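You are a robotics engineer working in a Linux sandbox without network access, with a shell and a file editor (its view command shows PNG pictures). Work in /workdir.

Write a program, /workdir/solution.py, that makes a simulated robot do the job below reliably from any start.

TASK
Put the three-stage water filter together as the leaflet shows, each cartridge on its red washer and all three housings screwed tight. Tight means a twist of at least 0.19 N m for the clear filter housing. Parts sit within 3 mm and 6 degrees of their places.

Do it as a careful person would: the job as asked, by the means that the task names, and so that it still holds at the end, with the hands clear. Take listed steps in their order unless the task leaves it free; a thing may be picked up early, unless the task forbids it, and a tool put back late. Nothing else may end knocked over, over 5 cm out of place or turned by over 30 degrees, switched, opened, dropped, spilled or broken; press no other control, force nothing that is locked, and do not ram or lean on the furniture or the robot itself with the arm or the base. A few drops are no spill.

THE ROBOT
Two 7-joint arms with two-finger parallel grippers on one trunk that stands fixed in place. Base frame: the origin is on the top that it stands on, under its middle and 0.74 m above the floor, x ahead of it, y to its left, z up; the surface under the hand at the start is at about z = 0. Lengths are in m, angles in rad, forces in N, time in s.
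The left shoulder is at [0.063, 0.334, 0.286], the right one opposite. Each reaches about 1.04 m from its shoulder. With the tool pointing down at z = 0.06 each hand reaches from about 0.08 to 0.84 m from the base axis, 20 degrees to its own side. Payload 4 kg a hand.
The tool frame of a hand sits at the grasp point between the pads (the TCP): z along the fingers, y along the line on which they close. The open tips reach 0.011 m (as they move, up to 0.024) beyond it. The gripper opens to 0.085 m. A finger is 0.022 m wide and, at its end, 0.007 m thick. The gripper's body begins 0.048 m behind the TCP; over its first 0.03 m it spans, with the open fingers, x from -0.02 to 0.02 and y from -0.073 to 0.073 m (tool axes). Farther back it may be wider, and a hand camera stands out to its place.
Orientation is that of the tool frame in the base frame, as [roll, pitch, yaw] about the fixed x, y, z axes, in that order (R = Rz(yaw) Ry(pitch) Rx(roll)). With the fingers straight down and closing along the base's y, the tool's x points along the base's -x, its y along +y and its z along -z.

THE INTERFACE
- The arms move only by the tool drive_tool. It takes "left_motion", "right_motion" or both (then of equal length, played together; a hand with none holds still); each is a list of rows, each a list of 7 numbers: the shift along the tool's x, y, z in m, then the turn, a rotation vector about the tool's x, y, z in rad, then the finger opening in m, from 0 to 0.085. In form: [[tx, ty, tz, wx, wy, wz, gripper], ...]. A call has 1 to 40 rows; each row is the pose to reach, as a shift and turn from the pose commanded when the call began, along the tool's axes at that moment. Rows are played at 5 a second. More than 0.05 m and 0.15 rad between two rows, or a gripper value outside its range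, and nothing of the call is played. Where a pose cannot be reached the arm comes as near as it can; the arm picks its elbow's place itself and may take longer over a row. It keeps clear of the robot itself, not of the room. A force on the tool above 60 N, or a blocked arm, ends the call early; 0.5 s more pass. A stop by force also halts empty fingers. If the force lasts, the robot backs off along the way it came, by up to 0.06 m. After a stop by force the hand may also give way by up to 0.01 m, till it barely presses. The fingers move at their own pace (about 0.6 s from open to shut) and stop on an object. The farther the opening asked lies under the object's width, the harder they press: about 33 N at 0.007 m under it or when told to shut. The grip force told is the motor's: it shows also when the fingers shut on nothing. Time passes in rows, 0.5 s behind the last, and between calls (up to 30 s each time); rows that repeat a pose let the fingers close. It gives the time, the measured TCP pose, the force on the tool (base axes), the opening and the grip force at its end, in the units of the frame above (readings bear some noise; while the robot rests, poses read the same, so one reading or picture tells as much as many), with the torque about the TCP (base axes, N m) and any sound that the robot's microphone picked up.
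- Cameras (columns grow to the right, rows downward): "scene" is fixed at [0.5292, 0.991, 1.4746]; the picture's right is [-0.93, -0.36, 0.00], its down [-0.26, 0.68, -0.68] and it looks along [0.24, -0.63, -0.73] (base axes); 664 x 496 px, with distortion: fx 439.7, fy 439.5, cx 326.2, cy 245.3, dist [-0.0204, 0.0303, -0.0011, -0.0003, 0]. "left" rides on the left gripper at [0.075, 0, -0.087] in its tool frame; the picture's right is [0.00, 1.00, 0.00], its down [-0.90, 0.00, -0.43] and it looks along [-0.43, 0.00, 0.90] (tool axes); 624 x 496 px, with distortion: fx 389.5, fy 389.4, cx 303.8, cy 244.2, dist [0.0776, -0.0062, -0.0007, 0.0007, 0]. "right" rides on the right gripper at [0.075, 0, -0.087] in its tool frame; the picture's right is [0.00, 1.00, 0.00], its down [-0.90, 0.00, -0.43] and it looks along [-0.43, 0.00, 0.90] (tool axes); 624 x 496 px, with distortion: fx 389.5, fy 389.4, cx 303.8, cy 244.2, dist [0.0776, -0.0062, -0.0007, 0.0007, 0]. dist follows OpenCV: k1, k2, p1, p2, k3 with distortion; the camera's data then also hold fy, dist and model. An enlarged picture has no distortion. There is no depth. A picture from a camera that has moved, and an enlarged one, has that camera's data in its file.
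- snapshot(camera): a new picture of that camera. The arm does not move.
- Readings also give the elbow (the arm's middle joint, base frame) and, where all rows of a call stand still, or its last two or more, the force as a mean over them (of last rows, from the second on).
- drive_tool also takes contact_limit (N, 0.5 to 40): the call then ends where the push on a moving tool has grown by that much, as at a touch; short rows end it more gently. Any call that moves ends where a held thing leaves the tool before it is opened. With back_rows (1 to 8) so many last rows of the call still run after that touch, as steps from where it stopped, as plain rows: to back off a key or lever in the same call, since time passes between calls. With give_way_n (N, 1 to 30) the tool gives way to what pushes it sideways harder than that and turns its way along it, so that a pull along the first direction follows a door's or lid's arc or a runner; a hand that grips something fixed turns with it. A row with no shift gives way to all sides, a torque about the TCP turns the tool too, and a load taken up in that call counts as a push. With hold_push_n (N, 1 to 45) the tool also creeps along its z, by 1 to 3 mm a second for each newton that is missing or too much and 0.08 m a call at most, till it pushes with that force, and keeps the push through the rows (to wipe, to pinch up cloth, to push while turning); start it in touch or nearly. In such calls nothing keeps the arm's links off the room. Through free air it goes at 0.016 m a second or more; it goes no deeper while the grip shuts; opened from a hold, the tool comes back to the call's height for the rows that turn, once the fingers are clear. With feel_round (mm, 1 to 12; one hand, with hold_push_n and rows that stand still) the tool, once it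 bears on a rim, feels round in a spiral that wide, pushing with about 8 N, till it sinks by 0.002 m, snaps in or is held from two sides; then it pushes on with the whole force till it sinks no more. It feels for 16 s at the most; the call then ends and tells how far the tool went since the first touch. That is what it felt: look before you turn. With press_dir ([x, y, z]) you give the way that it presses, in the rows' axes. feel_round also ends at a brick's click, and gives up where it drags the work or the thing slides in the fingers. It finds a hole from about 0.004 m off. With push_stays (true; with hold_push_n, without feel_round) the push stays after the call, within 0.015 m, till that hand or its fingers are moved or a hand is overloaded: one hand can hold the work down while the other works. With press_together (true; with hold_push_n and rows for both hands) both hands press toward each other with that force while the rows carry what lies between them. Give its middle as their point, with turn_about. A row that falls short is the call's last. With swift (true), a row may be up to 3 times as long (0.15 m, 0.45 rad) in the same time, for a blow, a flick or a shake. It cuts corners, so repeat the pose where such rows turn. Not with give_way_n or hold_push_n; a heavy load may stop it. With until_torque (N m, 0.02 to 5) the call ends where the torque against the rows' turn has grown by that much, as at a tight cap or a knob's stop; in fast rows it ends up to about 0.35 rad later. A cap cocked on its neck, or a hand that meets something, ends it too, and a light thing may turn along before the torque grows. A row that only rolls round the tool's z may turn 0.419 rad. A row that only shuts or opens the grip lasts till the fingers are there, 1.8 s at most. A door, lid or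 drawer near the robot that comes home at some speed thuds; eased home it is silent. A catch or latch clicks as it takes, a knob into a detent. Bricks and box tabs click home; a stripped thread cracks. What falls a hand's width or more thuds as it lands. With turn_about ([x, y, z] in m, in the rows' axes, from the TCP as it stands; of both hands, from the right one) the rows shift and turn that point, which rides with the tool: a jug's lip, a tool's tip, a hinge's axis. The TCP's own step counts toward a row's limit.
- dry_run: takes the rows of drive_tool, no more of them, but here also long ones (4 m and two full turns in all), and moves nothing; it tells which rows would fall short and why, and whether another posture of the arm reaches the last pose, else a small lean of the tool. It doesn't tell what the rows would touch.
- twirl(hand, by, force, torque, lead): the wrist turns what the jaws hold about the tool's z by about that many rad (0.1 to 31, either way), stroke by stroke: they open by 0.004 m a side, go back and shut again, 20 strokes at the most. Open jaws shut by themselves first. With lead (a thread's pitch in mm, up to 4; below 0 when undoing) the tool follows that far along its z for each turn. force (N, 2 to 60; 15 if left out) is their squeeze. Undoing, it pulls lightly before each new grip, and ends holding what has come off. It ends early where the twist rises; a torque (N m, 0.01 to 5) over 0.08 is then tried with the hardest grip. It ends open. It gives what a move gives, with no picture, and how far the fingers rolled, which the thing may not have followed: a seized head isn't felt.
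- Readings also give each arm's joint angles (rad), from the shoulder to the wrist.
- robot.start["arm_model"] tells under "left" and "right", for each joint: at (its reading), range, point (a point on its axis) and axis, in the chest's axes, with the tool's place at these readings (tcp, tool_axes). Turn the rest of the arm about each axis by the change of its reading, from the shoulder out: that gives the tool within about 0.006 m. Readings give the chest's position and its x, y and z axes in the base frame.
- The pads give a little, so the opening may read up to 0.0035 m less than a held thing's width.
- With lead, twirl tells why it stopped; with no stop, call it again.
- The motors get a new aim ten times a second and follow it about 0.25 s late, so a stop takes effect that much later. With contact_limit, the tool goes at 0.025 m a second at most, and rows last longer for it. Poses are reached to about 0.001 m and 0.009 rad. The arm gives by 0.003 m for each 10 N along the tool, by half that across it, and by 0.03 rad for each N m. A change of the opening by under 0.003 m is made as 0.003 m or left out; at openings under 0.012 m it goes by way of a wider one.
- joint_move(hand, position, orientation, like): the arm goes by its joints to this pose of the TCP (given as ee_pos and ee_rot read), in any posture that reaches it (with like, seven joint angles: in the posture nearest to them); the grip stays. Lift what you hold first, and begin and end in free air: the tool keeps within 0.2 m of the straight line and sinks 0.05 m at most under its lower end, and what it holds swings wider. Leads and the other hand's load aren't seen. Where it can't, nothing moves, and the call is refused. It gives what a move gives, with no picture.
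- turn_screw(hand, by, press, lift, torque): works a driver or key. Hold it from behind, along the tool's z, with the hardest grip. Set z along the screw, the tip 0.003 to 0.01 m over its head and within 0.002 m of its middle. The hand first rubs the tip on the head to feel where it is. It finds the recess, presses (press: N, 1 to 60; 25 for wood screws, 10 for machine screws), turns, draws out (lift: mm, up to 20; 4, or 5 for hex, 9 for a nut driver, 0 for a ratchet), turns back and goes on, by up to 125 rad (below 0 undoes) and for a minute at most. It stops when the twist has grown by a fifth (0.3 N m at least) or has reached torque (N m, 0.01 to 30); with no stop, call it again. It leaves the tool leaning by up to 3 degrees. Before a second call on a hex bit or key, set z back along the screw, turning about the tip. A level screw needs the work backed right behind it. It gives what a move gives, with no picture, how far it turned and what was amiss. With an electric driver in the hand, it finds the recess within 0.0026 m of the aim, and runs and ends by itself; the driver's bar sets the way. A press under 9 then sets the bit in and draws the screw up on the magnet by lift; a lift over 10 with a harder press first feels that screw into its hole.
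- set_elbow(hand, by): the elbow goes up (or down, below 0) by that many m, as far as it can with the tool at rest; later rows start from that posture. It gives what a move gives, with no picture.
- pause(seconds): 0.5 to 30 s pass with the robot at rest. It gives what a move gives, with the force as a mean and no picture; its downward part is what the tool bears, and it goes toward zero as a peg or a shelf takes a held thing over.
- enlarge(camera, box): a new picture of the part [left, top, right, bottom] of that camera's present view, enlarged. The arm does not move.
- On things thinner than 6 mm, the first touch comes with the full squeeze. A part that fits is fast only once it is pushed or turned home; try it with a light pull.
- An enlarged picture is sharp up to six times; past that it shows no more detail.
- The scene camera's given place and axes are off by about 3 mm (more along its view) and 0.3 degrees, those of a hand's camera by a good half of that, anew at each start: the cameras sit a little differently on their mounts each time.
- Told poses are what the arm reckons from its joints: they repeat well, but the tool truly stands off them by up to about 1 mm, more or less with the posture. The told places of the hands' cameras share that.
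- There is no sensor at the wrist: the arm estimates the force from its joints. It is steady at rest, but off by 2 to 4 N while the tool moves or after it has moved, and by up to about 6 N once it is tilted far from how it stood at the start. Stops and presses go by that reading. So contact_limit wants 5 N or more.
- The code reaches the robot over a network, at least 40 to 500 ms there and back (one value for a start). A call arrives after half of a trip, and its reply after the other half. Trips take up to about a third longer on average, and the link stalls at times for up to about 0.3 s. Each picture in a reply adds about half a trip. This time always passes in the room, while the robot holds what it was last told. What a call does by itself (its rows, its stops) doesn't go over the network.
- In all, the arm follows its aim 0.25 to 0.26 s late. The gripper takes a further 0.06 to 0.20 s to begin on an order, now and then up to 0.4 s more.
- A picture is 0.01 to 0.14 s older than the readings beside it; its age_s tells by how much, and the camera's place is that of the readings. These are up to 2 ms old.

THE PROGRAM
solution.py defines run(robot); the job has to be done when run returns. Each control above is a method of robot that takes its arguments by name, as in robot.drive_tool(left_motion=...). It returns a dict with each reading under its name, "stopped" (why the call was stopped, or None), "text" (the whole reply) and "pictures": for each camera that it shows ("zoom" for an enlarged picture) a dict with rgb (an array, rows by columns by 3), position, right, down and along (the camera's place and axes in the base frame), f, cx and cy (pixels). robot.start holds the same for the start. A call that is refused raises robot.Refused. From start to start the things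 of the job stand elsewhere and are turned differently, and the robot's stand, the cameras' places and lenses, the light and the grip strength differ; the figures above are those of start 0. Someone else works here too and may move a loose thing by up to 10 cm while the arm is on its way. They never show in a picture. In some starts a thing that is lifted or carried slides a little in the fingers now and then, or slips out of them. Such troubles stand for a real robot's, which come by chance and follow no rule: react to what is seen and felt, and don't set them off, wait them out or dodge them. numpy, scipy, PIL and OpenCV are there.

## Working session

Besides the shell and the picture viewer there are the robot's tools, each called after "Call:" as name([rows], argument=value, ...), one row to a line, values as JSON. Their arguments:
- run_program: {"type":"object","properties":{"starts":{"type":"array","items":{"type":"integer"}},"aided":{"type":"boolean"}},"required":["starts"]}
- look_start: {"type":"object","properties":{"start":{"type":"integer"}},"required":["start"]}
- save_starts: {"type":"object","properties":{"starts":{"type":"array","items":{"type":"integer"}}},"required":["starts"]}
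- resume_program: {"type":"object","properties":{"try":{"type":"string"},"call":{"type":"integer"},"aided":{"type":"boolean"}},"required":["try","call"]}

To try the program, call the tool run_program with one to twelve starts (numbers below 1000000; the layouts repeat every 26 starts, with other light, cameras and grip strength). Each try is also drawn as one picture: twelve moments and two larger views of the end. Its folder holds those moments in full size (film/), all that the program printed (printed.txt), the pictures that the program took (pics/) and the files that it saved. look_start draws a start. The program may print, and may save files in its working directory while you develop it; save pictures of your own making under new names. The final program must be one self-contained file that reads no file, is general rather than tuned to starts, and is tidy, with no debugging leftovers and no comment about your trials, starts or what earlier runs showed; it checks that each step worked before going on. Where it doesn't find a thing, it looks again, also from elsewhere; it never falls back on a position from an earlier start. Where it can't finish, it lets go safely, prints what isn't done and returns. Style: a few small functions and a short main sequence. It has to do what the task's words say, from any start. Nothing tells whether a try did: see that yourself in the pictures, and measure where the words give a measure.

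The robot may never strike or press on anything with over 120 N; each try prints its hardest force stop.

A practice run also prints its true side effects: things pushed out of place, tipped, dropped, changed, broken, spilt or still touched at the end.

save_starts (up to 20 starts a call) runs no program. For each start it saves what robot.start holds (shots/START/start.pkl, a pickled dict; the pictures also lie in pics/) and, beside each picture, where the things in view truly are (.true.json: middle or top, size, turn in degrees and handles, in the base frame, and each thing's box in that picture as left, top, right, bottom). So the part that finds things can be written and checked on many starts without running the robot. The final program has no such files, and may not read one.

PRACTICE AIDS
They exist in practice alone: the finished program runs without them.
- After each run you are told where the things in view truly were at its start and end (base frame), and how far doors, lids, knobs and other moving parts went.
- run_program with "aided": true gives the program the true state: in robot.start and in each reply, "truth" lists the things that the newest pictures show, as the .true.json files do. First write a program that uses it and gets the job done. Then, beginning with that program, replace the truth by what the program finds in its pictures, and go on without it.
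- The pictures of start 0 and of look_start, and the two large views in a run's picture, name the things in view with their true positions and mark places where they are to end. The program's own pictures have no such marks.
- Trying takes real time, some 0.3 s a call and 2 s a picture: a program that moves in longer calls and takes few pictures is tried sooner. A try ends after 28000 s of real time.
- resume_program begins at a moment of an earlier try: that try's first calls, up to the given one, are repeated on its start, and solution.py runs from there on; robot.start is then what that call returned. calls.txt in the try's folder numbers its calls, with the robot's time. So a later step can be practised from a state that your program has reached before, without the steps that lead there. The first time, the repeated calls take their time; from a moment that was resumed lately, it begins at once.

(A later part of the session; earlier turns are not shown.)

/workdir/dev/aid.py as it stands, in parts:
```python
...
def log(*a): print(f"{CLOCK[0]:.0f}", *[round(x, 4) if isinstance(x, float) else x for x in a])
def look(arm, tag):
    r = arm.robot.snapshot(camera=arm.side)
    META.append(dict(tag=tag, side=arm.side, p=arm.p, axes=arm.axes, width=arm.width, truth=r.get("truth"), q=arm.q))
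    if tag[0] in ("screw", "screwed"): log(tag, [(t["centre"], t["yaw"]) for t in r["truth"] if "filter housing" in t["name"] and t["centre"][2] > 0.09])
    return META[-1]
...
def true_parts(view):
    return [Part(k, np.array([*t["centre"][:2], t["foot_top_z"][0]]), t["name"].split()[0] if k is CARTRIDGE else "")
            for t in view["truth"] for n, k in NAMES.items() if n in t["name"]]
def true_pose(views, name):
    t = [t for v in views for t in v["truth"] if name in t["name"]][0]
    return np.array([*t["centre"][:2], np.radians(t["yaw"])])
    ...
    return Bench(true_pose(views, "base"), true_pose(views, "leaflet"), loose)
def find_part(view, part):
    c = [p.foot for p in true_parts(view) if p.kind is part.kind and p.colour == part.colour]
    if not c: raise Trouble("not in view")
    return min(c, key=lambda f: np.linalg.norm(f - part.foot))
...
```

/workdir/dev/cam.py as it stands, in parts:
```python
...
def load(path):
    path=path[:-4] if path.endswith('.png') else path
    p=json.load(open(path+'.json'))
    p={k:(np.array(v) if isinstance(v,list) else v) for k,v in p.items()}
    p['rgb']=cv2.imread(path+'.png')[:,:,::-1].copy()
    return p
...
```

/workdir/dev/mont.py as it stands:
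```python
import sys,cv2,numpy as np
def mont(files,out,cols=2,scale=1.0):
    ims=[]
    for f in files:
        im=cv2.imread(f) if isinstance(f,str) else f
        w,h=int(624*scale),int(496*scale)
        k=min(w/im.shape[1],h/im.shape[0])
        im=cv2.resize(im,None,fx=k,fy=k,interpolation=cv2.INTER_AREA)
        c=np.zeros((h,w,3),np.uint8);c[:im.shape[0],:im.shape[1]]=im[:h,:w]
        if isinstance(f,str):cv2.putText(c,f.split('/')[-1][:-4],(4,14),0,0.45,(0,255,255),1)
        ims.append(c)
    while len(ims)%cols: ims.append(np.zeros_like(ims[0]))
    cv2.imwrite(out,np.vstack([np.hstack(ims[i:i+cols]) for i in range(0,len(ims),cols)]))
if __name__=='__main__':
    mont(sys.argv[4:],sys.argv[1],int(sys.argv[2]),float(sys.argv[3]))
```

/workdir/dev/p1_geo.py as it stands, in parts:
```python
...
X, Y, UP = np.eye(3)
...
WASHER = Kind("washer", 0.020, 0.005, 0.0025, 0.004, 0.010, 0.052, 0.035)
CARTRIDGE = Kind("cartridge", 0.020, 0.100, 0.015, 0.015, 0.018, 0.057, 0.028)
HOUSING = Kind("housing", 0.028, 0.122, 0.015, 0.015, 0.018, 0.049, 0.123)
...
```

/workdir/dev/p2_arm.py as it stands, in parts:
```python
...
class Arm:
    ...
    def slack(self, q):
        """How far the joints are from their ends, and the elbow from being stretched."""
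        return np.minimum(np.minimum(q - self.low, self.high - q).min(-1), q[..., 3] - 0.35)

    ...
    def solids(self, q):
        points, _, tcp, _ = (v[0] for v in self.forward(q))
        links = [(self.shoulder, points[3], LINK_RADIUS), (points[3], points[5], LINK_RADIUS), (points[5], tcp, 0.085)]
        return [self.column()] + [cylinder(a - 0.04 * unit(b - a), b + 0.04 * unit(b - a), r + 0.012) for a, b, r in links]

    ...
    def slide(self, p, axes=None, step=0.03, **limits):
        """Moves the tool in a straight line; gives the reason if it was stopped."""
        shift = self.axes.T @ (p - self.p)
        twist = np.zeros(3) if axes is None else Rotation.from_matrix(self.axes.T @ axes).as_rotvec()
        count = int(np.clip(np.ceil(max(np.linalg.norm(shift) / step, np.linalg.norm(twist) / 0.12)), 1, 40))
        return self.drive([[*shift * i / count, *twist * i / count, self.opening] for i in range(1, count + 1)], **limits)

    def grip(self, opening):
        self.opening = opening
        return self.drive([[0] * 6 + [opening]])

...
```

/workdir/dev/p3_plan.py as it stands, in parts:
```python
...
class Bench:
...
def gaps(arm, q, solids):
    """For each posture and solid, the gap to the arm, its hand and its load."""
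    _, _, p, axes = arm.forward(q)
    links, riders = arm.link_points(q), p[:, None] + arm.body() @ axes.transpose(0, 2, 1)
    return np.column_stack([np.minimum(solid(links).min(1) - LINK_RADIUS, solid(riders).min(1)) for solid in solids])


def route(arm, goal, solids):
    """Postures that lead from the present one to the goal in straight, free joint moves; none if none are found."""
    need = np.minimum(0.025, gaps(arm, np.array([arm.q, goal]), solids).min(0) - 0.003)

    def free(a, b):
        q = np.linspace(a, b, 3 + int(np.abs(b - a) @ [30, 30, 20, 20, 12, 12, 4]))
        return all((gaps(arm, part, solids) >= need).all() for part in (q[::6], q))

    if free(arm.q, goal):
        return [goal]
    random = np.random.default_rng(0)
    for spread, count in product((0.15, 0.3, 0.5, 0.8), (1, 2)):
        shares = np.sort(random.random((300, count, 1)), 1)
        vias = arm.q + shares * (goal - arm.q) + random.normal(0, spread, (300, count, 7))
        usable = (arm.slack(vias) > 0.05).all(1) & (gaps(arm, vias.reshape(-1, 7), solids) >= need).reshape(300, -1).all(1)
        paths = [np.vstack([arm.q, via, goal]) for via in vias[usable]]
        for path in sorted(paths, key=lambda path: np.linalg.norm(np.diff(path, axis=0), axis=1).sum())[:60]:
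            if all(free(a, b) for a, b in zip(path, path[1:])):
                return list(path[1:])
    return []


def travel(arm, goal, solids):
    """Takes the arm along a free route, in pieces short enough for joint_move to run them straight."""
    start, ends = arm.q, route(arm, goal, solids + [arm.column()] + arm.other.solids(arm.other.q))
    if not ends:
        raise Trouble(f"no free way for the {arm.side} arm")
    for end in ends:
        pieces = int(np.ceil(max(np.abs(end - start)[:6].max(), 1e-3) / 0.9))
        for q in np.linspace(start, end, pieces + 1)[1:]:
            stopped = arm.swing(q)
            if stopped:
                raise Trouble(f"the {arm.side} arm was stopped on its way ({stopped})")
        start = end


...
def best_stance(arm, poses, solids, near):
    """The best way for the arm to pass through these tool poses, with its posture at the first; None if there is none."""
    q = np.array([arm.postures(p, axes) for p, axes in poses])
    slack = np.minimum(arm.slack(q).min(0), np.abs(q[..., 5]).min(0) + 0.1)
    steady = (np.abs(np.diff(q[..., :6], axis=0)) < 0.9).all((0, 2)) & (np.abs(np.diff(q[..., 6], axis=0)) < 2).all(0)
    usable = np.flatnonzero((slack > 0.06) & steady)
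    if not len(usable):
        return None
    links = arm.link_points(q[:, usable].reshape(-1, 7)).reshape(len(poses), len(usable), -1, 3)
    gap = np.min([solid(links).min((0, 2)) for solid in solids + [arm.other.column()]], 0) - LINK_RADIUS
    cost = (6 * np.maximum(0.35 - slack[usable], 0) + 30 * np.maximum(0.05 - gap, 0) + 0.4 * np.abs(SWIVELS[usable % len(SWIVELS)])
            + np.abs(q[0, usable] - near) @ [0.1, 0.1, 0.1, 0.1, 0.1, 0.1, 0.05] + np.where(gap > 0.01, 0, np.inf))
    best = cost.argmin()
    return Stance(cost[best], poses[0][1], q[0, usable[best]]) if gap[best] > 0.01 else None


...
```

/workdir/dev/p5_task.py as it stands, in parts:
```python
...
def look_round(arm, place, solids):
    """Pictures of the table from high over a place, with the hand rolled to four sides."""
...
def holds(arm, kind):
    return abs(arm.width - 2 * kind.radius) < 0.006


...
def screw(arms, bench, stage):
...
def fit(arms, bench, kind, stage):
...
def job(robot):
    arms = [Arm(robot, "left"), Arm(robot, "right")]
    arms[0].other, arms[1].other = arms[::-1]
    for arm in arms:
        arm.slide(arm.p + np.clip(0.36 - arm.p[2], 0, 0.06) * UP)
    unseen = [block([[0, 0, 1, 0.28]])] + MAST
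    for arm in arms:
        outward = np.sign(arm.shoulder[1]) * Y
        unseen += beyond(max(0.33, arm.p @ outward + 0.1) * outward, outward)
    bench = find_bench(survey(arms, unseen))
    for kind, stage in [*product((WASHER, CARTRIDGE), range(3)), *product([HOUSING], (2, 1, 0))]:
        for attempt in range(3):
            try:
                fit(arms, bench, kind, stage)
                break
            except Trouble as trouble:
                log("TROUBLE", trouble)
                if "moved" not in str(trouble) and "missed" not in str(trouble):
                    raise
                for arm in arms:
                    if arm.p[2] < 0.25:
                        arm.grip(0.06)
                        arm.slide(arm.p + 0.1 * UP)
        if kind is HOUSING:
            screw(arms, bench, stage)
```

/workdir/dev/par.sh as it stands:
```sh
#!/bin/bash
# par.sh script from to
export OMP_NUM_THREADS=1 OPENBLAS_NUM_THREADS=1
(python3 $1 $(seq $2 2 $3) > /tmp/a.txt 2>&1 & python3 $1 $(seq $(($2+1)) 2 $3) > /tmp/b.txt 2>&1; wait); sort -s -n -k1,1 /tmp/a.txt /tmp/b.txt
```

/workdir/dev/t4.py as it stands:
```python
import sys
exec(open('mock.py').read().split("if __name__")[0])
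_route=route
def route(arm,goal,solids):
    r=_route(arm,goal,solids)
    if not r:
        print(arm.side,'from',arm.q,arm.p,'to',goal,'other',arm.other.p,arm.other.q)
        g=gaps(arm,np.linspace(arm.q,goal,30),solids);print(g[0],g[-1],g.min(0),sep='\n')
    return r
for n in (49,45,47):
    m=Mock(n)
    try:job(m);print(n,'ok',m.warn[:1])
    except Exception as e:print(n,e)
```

View /tmp/m1.png

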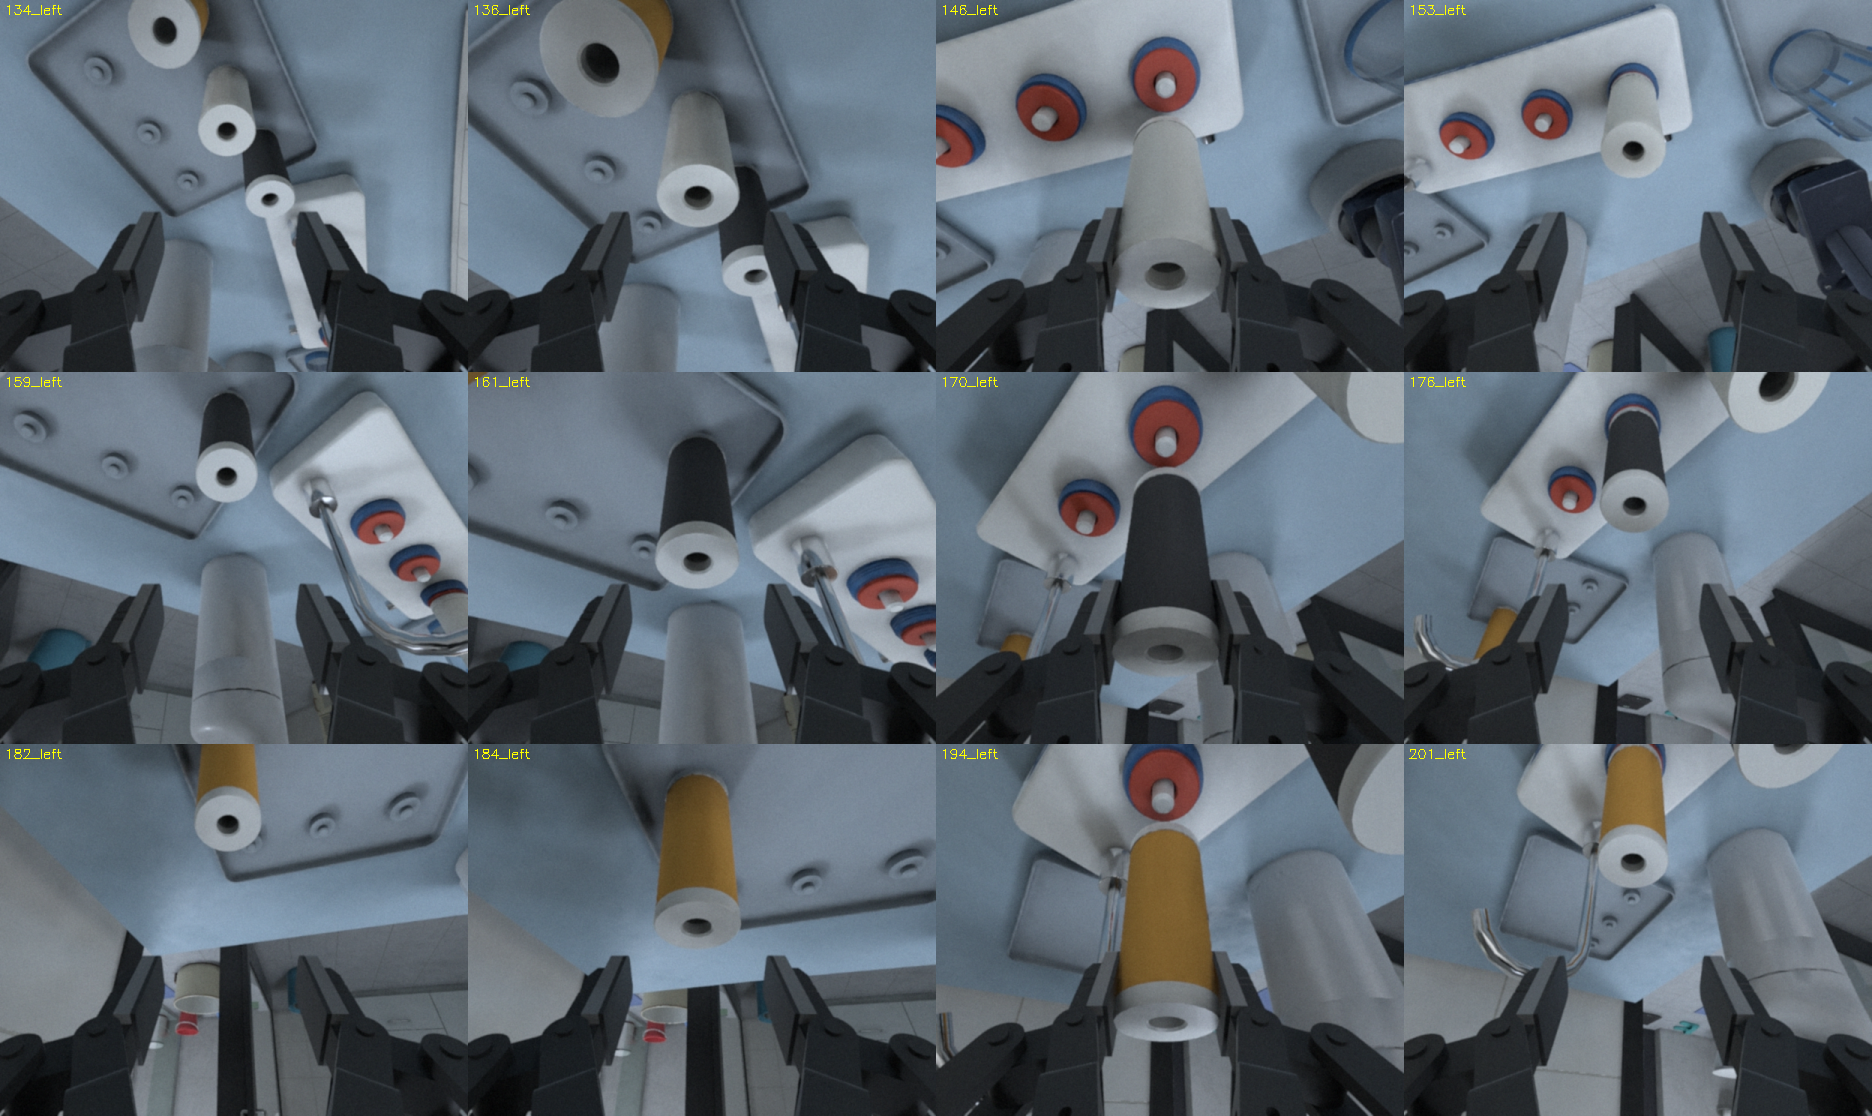

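View /tmp/m2.png

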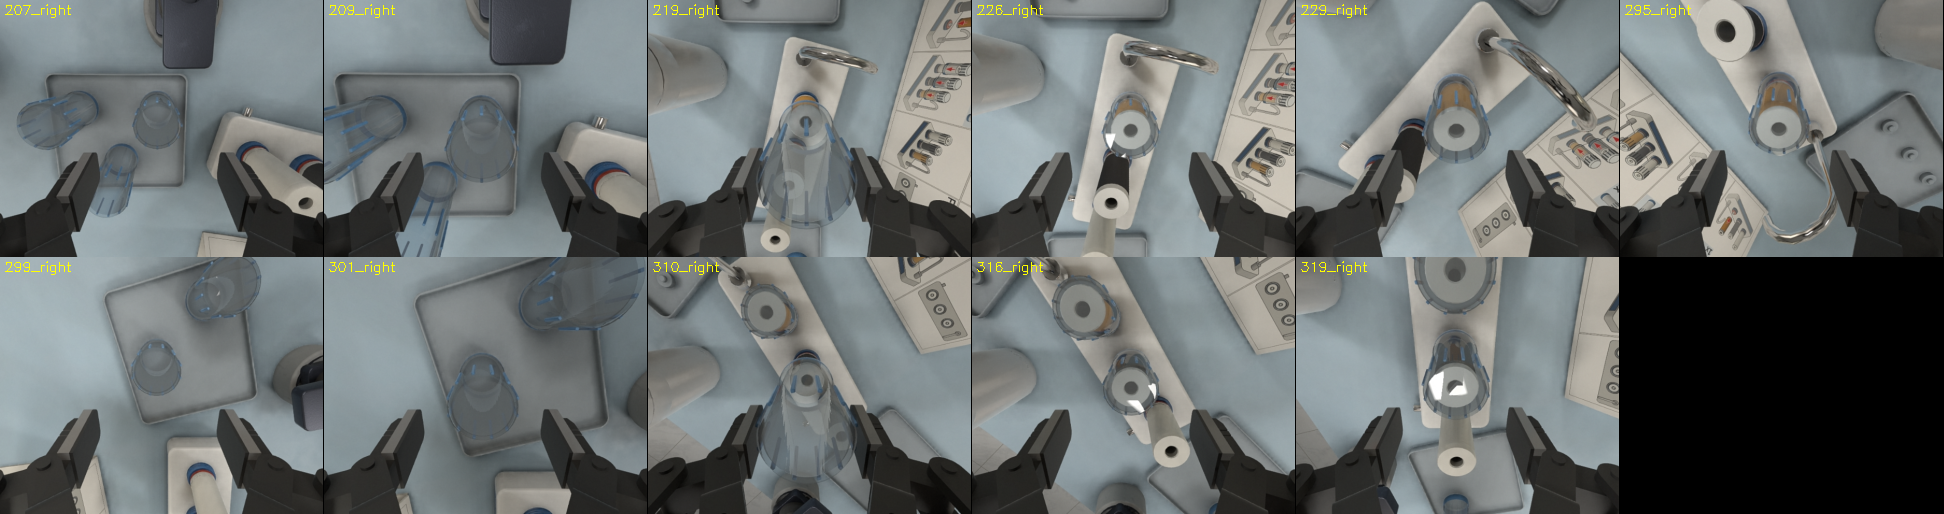

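```bash
cd /workdir/dev; python3 - <<'E'
import mont
d='/workdir/runs/018_start5/pics/'
mont.mont([d+n+'_right.png' for n in('207','209','219','301','310','229')],'/tmp/m1.png',3,1.0)
E
python3 - <<'E'
s=open('/workdir/dev/p3_plan.py').read()
s=s.replace("""            + np.abs(q[0, usable] - near) @ [0.1, 0.1, 0.1, 0.1, 0.1, 0.1, 0.05] + np.where(gap > 0.01, 0, np.inf))""",
"""            + 3 * np.maximum(np.abs(q[0, usable, 2]) - 1.6, 0) + np.abs(q[0, usable] - near) @ [0.1, 0.1, 0.1, 0.1, 0.1, 0.1, 0.05]
            + np.where(gap > 0.01, 0, np.inf))""")
open('/workdir/dev/p3_plan.py','w').write(s)
E
timeout 560 ./par.sh mock.py 40 51
```

```text
40 ok sim 496s calls 307 cpu 22s []
41 ok sim 500s calls 310 cpu 18s []
42 ok sim 482s calls 299 cpu 22s ['limit right [ 1.5  -0.93  0.73  1.72  0.67  2.09  0.63]']
43 ok sim 482s calls 301 cpu 18s ['limit right [ 1.49 -0.91  0.73  1.73  0.65  2.07  0.61]']
44 ok sim 485s calls 302 cpu 14s []
45 ok sim 531s calls 315 cpu 14s []
46 ok sim 493s calls 305 cpu 14s []
47 ok sim 532s calls 325 cpu 14s []
48 ok sim 490s calls 302 cpu 18s ['limit right [-1.75 -0.9  -0.82  1.62 -0.73  2.1   0.9 ]']
49 FAIL ['== housing 2 right 30', 'screw left 90.0'] Trouble: no free way for the left arm sim 218s calls 137 cpu 17s []
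50 ok sim 505s calls 310 cpu 30s []
51 ok sim 481s calls 302 cpu 14s []
```

View /tmp/m1.png

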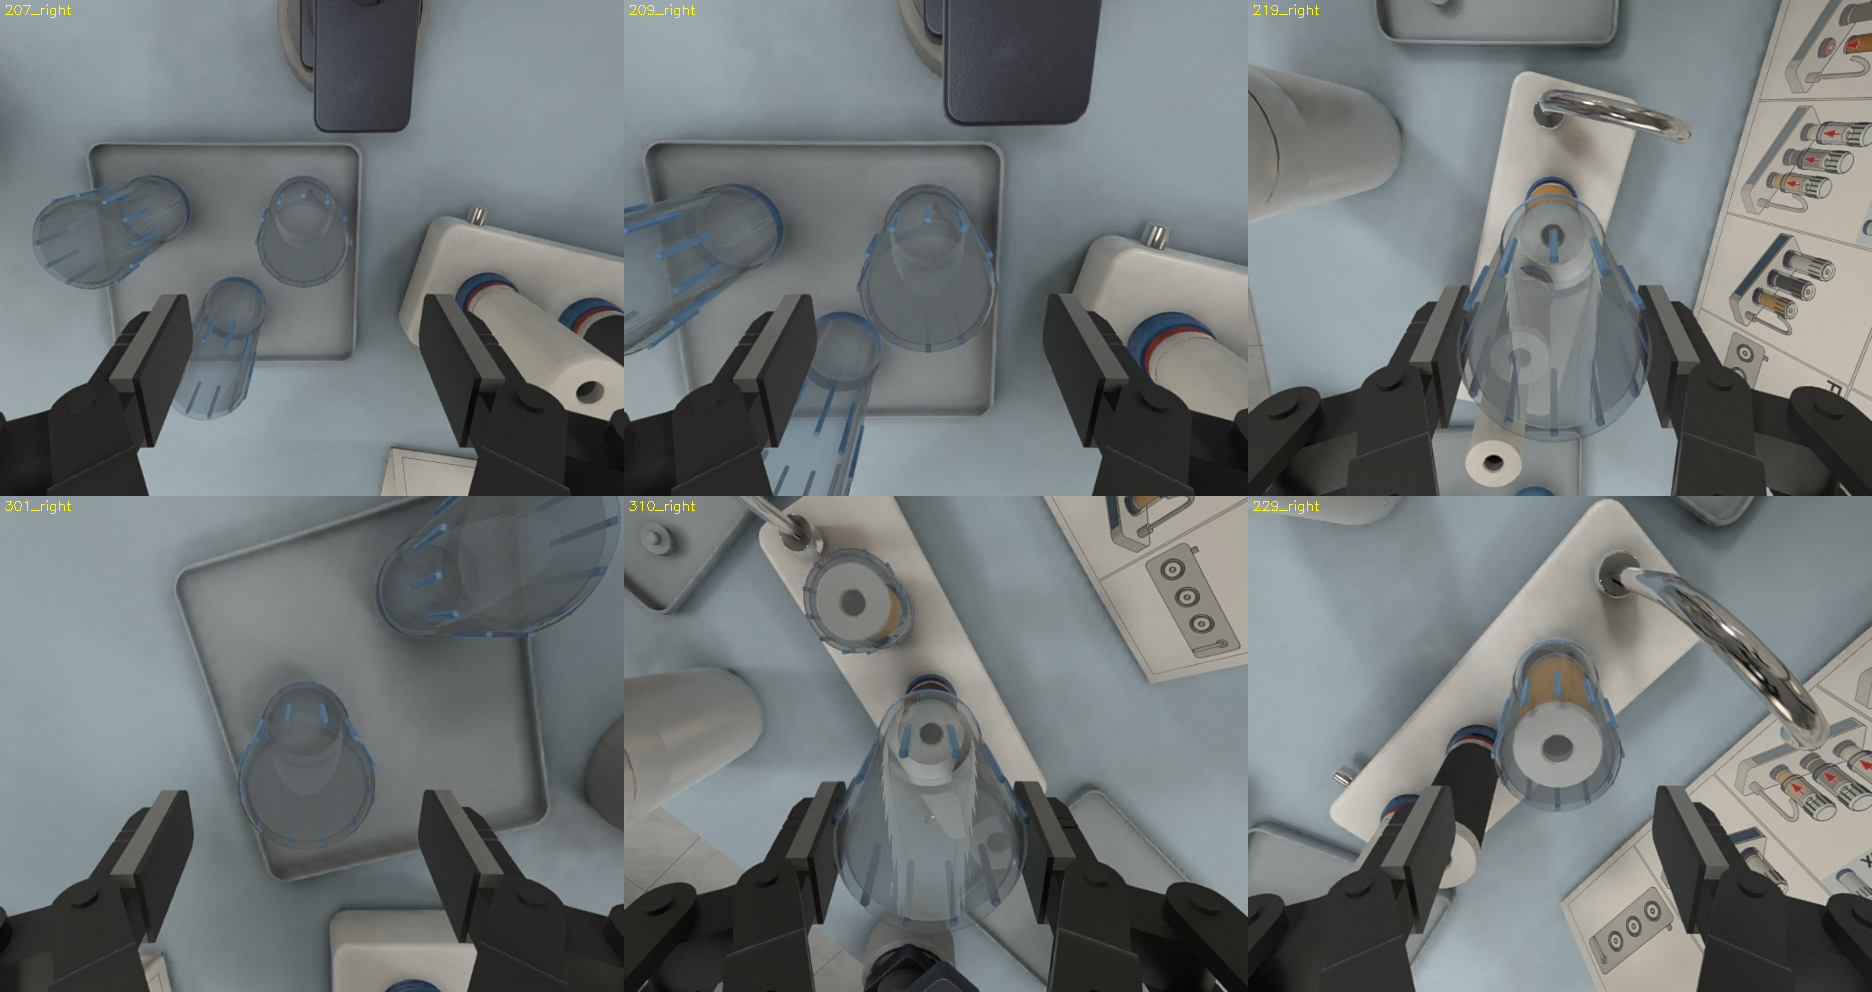

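```bash
cd /workdir/dev; sed -i 's/for n in (49,45,47)/for n in (49,)/' t4.py; python3 t4.py; python3 - <<'E'
import pickle,numpy as np
s=pickle.load(open('/workdir/shots/0/start.pkl','rb'))
print(np.array(s['arm_model']['left']['range']).T)
E
```

```text
left from [-1.803 -0.324 -1.612  1.473 -0.325  1.65  -1.41 ] [0.391 0.235 0.396] to [ 0.671  0.481  0.927  1.092 -0.385  1.733  0.133] other [ 0.208 -0.146  0.237] [ 0.876  0.051  0.009  2.069 -0.016  1.196 -0.075]
[0.385 0.347 0.438 0.266 0.428 0.485 0.549 0.442 0.498 0.561 0.374 0.439 0.06  0.02  1.001 0.961 0.434 0.199 0.3   0.702 0.816 0.747 0.201 0.503 0.396 0.234 0.2  ]
[0.384 0.346 0.459 0.229 0.493 0.54  0.595 0.506 0.552 0.607 0.447 0.499 0.071 0.031 1.024 0.984 0.466 0.287 0.394 0.727 0.832 0.761 0.194 0.52  0.438 0.219 0.187]
[ 0.381  0.343  0.438  0.229  0.428  0.485  0.549  0.442  0.498  0.561  0.374  0.439 -0.077 -0.117  1.001  0.961  0.434  0.198  0.3    0.702  0.816  0.747  0.194  0.503  0.396  0.219  0.187]
left from [-1.803 -0.324 -1.612  1.473 -0.325  1.65  -1.41 ] [0.391 0.235 0.396] to [ 0.671  0.481  0.927  1.092 -0.385  1.733  1.703] other [ 0.208 -0.146  0.237] [ 0.876  0.051  0.009  2.069 -0.016  1.196 -0.075]
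[0.385 0.347 0.438 0.266 0.428 0.485 0.549 0.442 0.498 0.561 0.374 0.439 0.06  0.02  1.001 0.961 0.434 0.199 0.3   0.702 0.816 0.747 0.201 0.503 0.396 0.234 0.2  ]
[0.384 0.346 0.444 0.216 0.492 0.545 0.605 0.505 0.557 0.616 0.447 0.5   0.096 0.056 1.012 0.972 0.466 0.287 0.371 0.727 0.832 0.769 0.194 0.52  0.438 0.219 0.187]
[ 0.383  0.345  0.438  0.216  0.428  0.485  0.549  0.442  0.498  0.561  0.374  0.439 -0.077 -0.117  1.001  0.961  0.434  0.198  0.3    0.702  0.816  0.747  0.194  0.503  0.396  0.219  0.187]
left from [-1.803 -0.324 -1.612  1.473 -0.325  1.65  -1.41 ] [0.391 0.235 0.396] to [ 1.314  0.717  0.     1.104 -0.     1.321 -0.529] other [ 0.251 -0.659  0.4  ] [-1.048  0.159 -0.     1.386 -0.     1.597 -0.523]
[0.379 0.341 0.438 0.266 0.426 0.484 0.548 0.44  0.496 0.56  0.373 0.438 0.509 0.496 0.06  0.02  1.001 0.961 0.436 0.199 0.817 0.746 0.201 0.503 0.461 0.467 0.719]
[0.198 0.16  0.022 0.218 0.169 0.13  0.127 0.183 0.145 0.142 0.123 0.053 0.043 0.028 0.217 0.177 0.54  0.5   0.241 0.163 0.262 0.216 0.188 0.043 0.043 0.144 0.241]
[ 0.198  0.16   0.022  0.125  0.169  0.13   0.127  0.183  0.145  0.142  0.12   0.053  0.043  0.028 -0.011 -0.029  0.54   0.5    0.241  0.163  0.262  0.216  0.188  0.043  0.043  0.144  0.241]
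49 no free way for the left arm
[[-3.05433 -2.19911 -3.05433  0.03491 -3.05433 -2.04204 -3.05433]
 [ 3.05433  2.19911  3.05433  2.53073  3.05433  2.04204  3.05433]]
```

```bash
cd /workdir/dev; python3 - <<'E'
s=open('/workdir/dev/p3_plan.py').read()
a=s.index("    if free(arm.q, goal):\n        return [goal]");b=s.index("def travel(")
s=s[:a]+'''    def shortened(path):
        last = next(i for i in range(len(path) - 1, 0, -1) if i == 1 or free(path[0], path[i]))
        return [path[last]] + (shortened(path[last:]) if last < len(path) - 1 else [])

    if free(arm.q, goal):
        return [goal]
    random, trees = np.random.default_rng(0), ([[arm.q]], [[goal]])
    vias = arm.q + random.random((1500, 1)) * (goal - arm.q) + random.normal(0, np.linspace(0.1, 0.8, 1500)[:, None], (1500, 7))
    for via in vias[(arm.slack(vias) > 0.05) & (gaps(arm, vias, solids) >= need).all(1)]:
        nearest = [min(tree, key=lambda path: np.linalg.norm(path[-1] - via)) for tree in trees]
        joined = [free(path[-1], via) for path in nearest]
        if all(joined):
            return shortened(nearest[0] + [via] + nearest[1][::-1])
        if any(joined):
            trees[joined[1]].append(nearest[joined[1]] + [via])
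    return []


'''+s[b:]
s=s.replace("3 * np.maximum(np.abs(q[0, usable, 2]) - 1.6, 0)","2 * np.maximum(np.abs(q[0, usable, 2]) - 1.3, 0)")
open('/workdir/dev/p3_plan.py','w').write(s)
E
timeout 575 ./par.sh mock.py 0 51
```

```text
0 ok sim 438s calls 292 cpu 9s []
1 ok sim 473s calls 302 cpu 15s ['limit right [ 1.5  -0.92  0.73  1.73  0.66  2.09  0.62]']
2 ok sim 519s calls 322 cpu 23s []
3 ok sim 489s calls 308 cpu 16s []
4 ok sim 494s calls 310 cpu 17s []
5 ok sim 506s calls 325 cpu 20s []
6 ok sim 494s calls 312 cpu 16s []
7 ok sim 480s calls 301 cpu 15s []
8 ok sim 473s calls 301 cpu 15s []
9 ok sim 481s calls 306 cpu 19s ['limit right [ 1.5  -0.9   0.73  1.74  0.63  2.06  0.58]']
10 ok sim 503s calls 314 cpu 24s []
11 ok sim 492s calls 310 cpu 19s []
12 ok sim 425s calls 284 cpu 9s []
13 ok sim 493s calls 312 cpu 14s []
14 ok sim 492s calls 309 cpu 15s []
15 ok sim 510s calls 316 cpu 29s []
16 ok sim 495s calls 308 cpu 15s ['limit right [ 1.51 -0.94  0.73  1.72  0.68  2.1   0.63]']
17 ok sim 481s calls 304 cpu 14s ['limit right [ 1.49 -0.91  0.73  1.74  0.64  2.07  0.6 ]']
18 ok sim 485s calls 302 cpu 15s []
19 ok sim 489s calls 301 cpu 14s []
20 ok sim 491s calls 309 cpu 13s []
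21 ok sim 474s calls 303 cpu 13s []
22 ok sim 477s calls 304 cpu 15s ['limit right [-1.75 -0.9  -0.82  1.62 -0.73  2.1   0.9 ]']
23 ok sim 487s calls 310 cpu 13s []
24 ok sim 500s calls 331 cpu 13s []
25 ok sim 515s calls 333 cpu 13s []
26 ok sim 435s calls 292 cpu 8s []
27 ok sim 485s calls 308 cpu 14s ['limit right [ 1.5  -0.93  0.73  1.72  0.67  2.1   0.63]']
28 ok sim 513s calls 323 cpu 18s []
29 ok sim 478s calls 304 cpu 13s []
30 ok sim 502s calls 311 cpu 14s []
31 ok sim 508s calls 326 cpu 14s []
32 ok sim 500s calls 312 cpu 14s []
33 ok sim 480s calls 298 cpu 13s []
34 ok sim 480s calls 302 cpu 12s []
35 ok sim 483s calls 302 cpu 13s ['limit right [ 1.5  -0.9   0.73  1.75  0.63  2.05  0.57]']
36 ok sim 495s calls 311 cpu 17s []
37 ok sim 494s calls 309 cpu 15s []
38 ok sim 426s calls 283 cpu 9s []
39 ok sim 499s calls 316 cpu 14s []
40 ok sim 496s calls 311 cpu 14s []
41 ok sim 503s calls 314 cpu 22s []
42 ok sim 488s calls 306 cpu 14s ['limit right [ 1.5  -0.93  0.73  1.72  0.67  2.09  0.63]']
43 ok sim 477s calls 303 cpu 12s ['limit right [ 1.49 -0.91  0.73  1.73  0.65  2.07  0.61]']
44 ok sim 487s calls 303 cpu 13s []
45 ok sim 546s calls 326 cpu 14s []
46 ok sim 490s calls 306 cpu 13s []
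47 ok sim 540s calls 330 cpu 14s []
48 ok sim 481s calls 305 cpu 15s ['limit right [-1.75 -0.9  -0.82  1.62 -0.73  2.1   0.9 ]']
49 ok sim 496s calls 309 cpu 14s []
50 ok sim 506s calls 316 cpu 15s []
51 ok sim 482s calls 304 cpu 13s []
```

```bash
cd /workdir/dev; python3 - <<'E'
s=open('/workdir/dev/p5_task.py').read()
a=s.index("    for kind, stage in [*product((WASHER, CARTRIDGE)")
s=s[:a]+'''    for kind, stage in [*product((WASHER, CARTRIDGE), range(3)), *product([HOUSING], (2, 1, 0))]:
        for attempt in range(3):
            try:
                fit(arms, bench, kind, stage)
                break
            except Trouble as trouble:
                log("TROUBLE", trouble)
                arm = min(arms, key=lambda arm: arm.p[2])
                look(arm, ("trouble",))
                if holds(arm, kind) and arm.opening < 2 * kind.radius:
                    raise
                arm.load = np.zeros((0, 3))
                arm.grip(0.06)
                arm.slide(arm.p + (0.3 - arm.p[2]) * UP)
                views = look_round(arm, [max(arm.p[0], 0.25), arm.p[1]], bench.solids())
                refresh(bench, views)
        if kind is HOUSING:
            screw(arms, bench, stage)
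'''
open('/workdir/dev/p5_task.py','w').write(s)
s=open('/workdir/dev/aid.py').read()
s=s.replace("def find_part(view, part):",'''def refresh(bench, views):
    for t in {str(t["centre"]): t for v in views for t in v["truth"]}.values():
        if t.get("tilt"): log("TILTED", t); raise RuntimeError("lying")
    try: bench.base = true_pose(views, "base")
    except IndexError: pass
    seen = []
    for p in [p for v in views for p in true_parts(v)]:
        if p.foot[2] < 0.045 and all(np.linalg.norm(p.foot - o.foot) > 0.02 for o in seen): seen.append(p)
    kinds = {p.kind for p in seen}
    bench.loose = seen + [p for p in bench.loose if p.kind not in kinds]
def find_part(view, part):''')
s=s.replace('''    if tag[0] in ("screw", "screwed"): log(''','''    if tag[0] in ("screwed",): log(''')
open('/workdir/dev/aid.py','w').write(s)
E
cat p1_geo.py p2_arm.py p3_plan.py p5_task.py aid.py > ../solution.py; python3 -c "import ast;ast.parse(open('/workdir/solution.py').read())"
```

```text
(no output)
```

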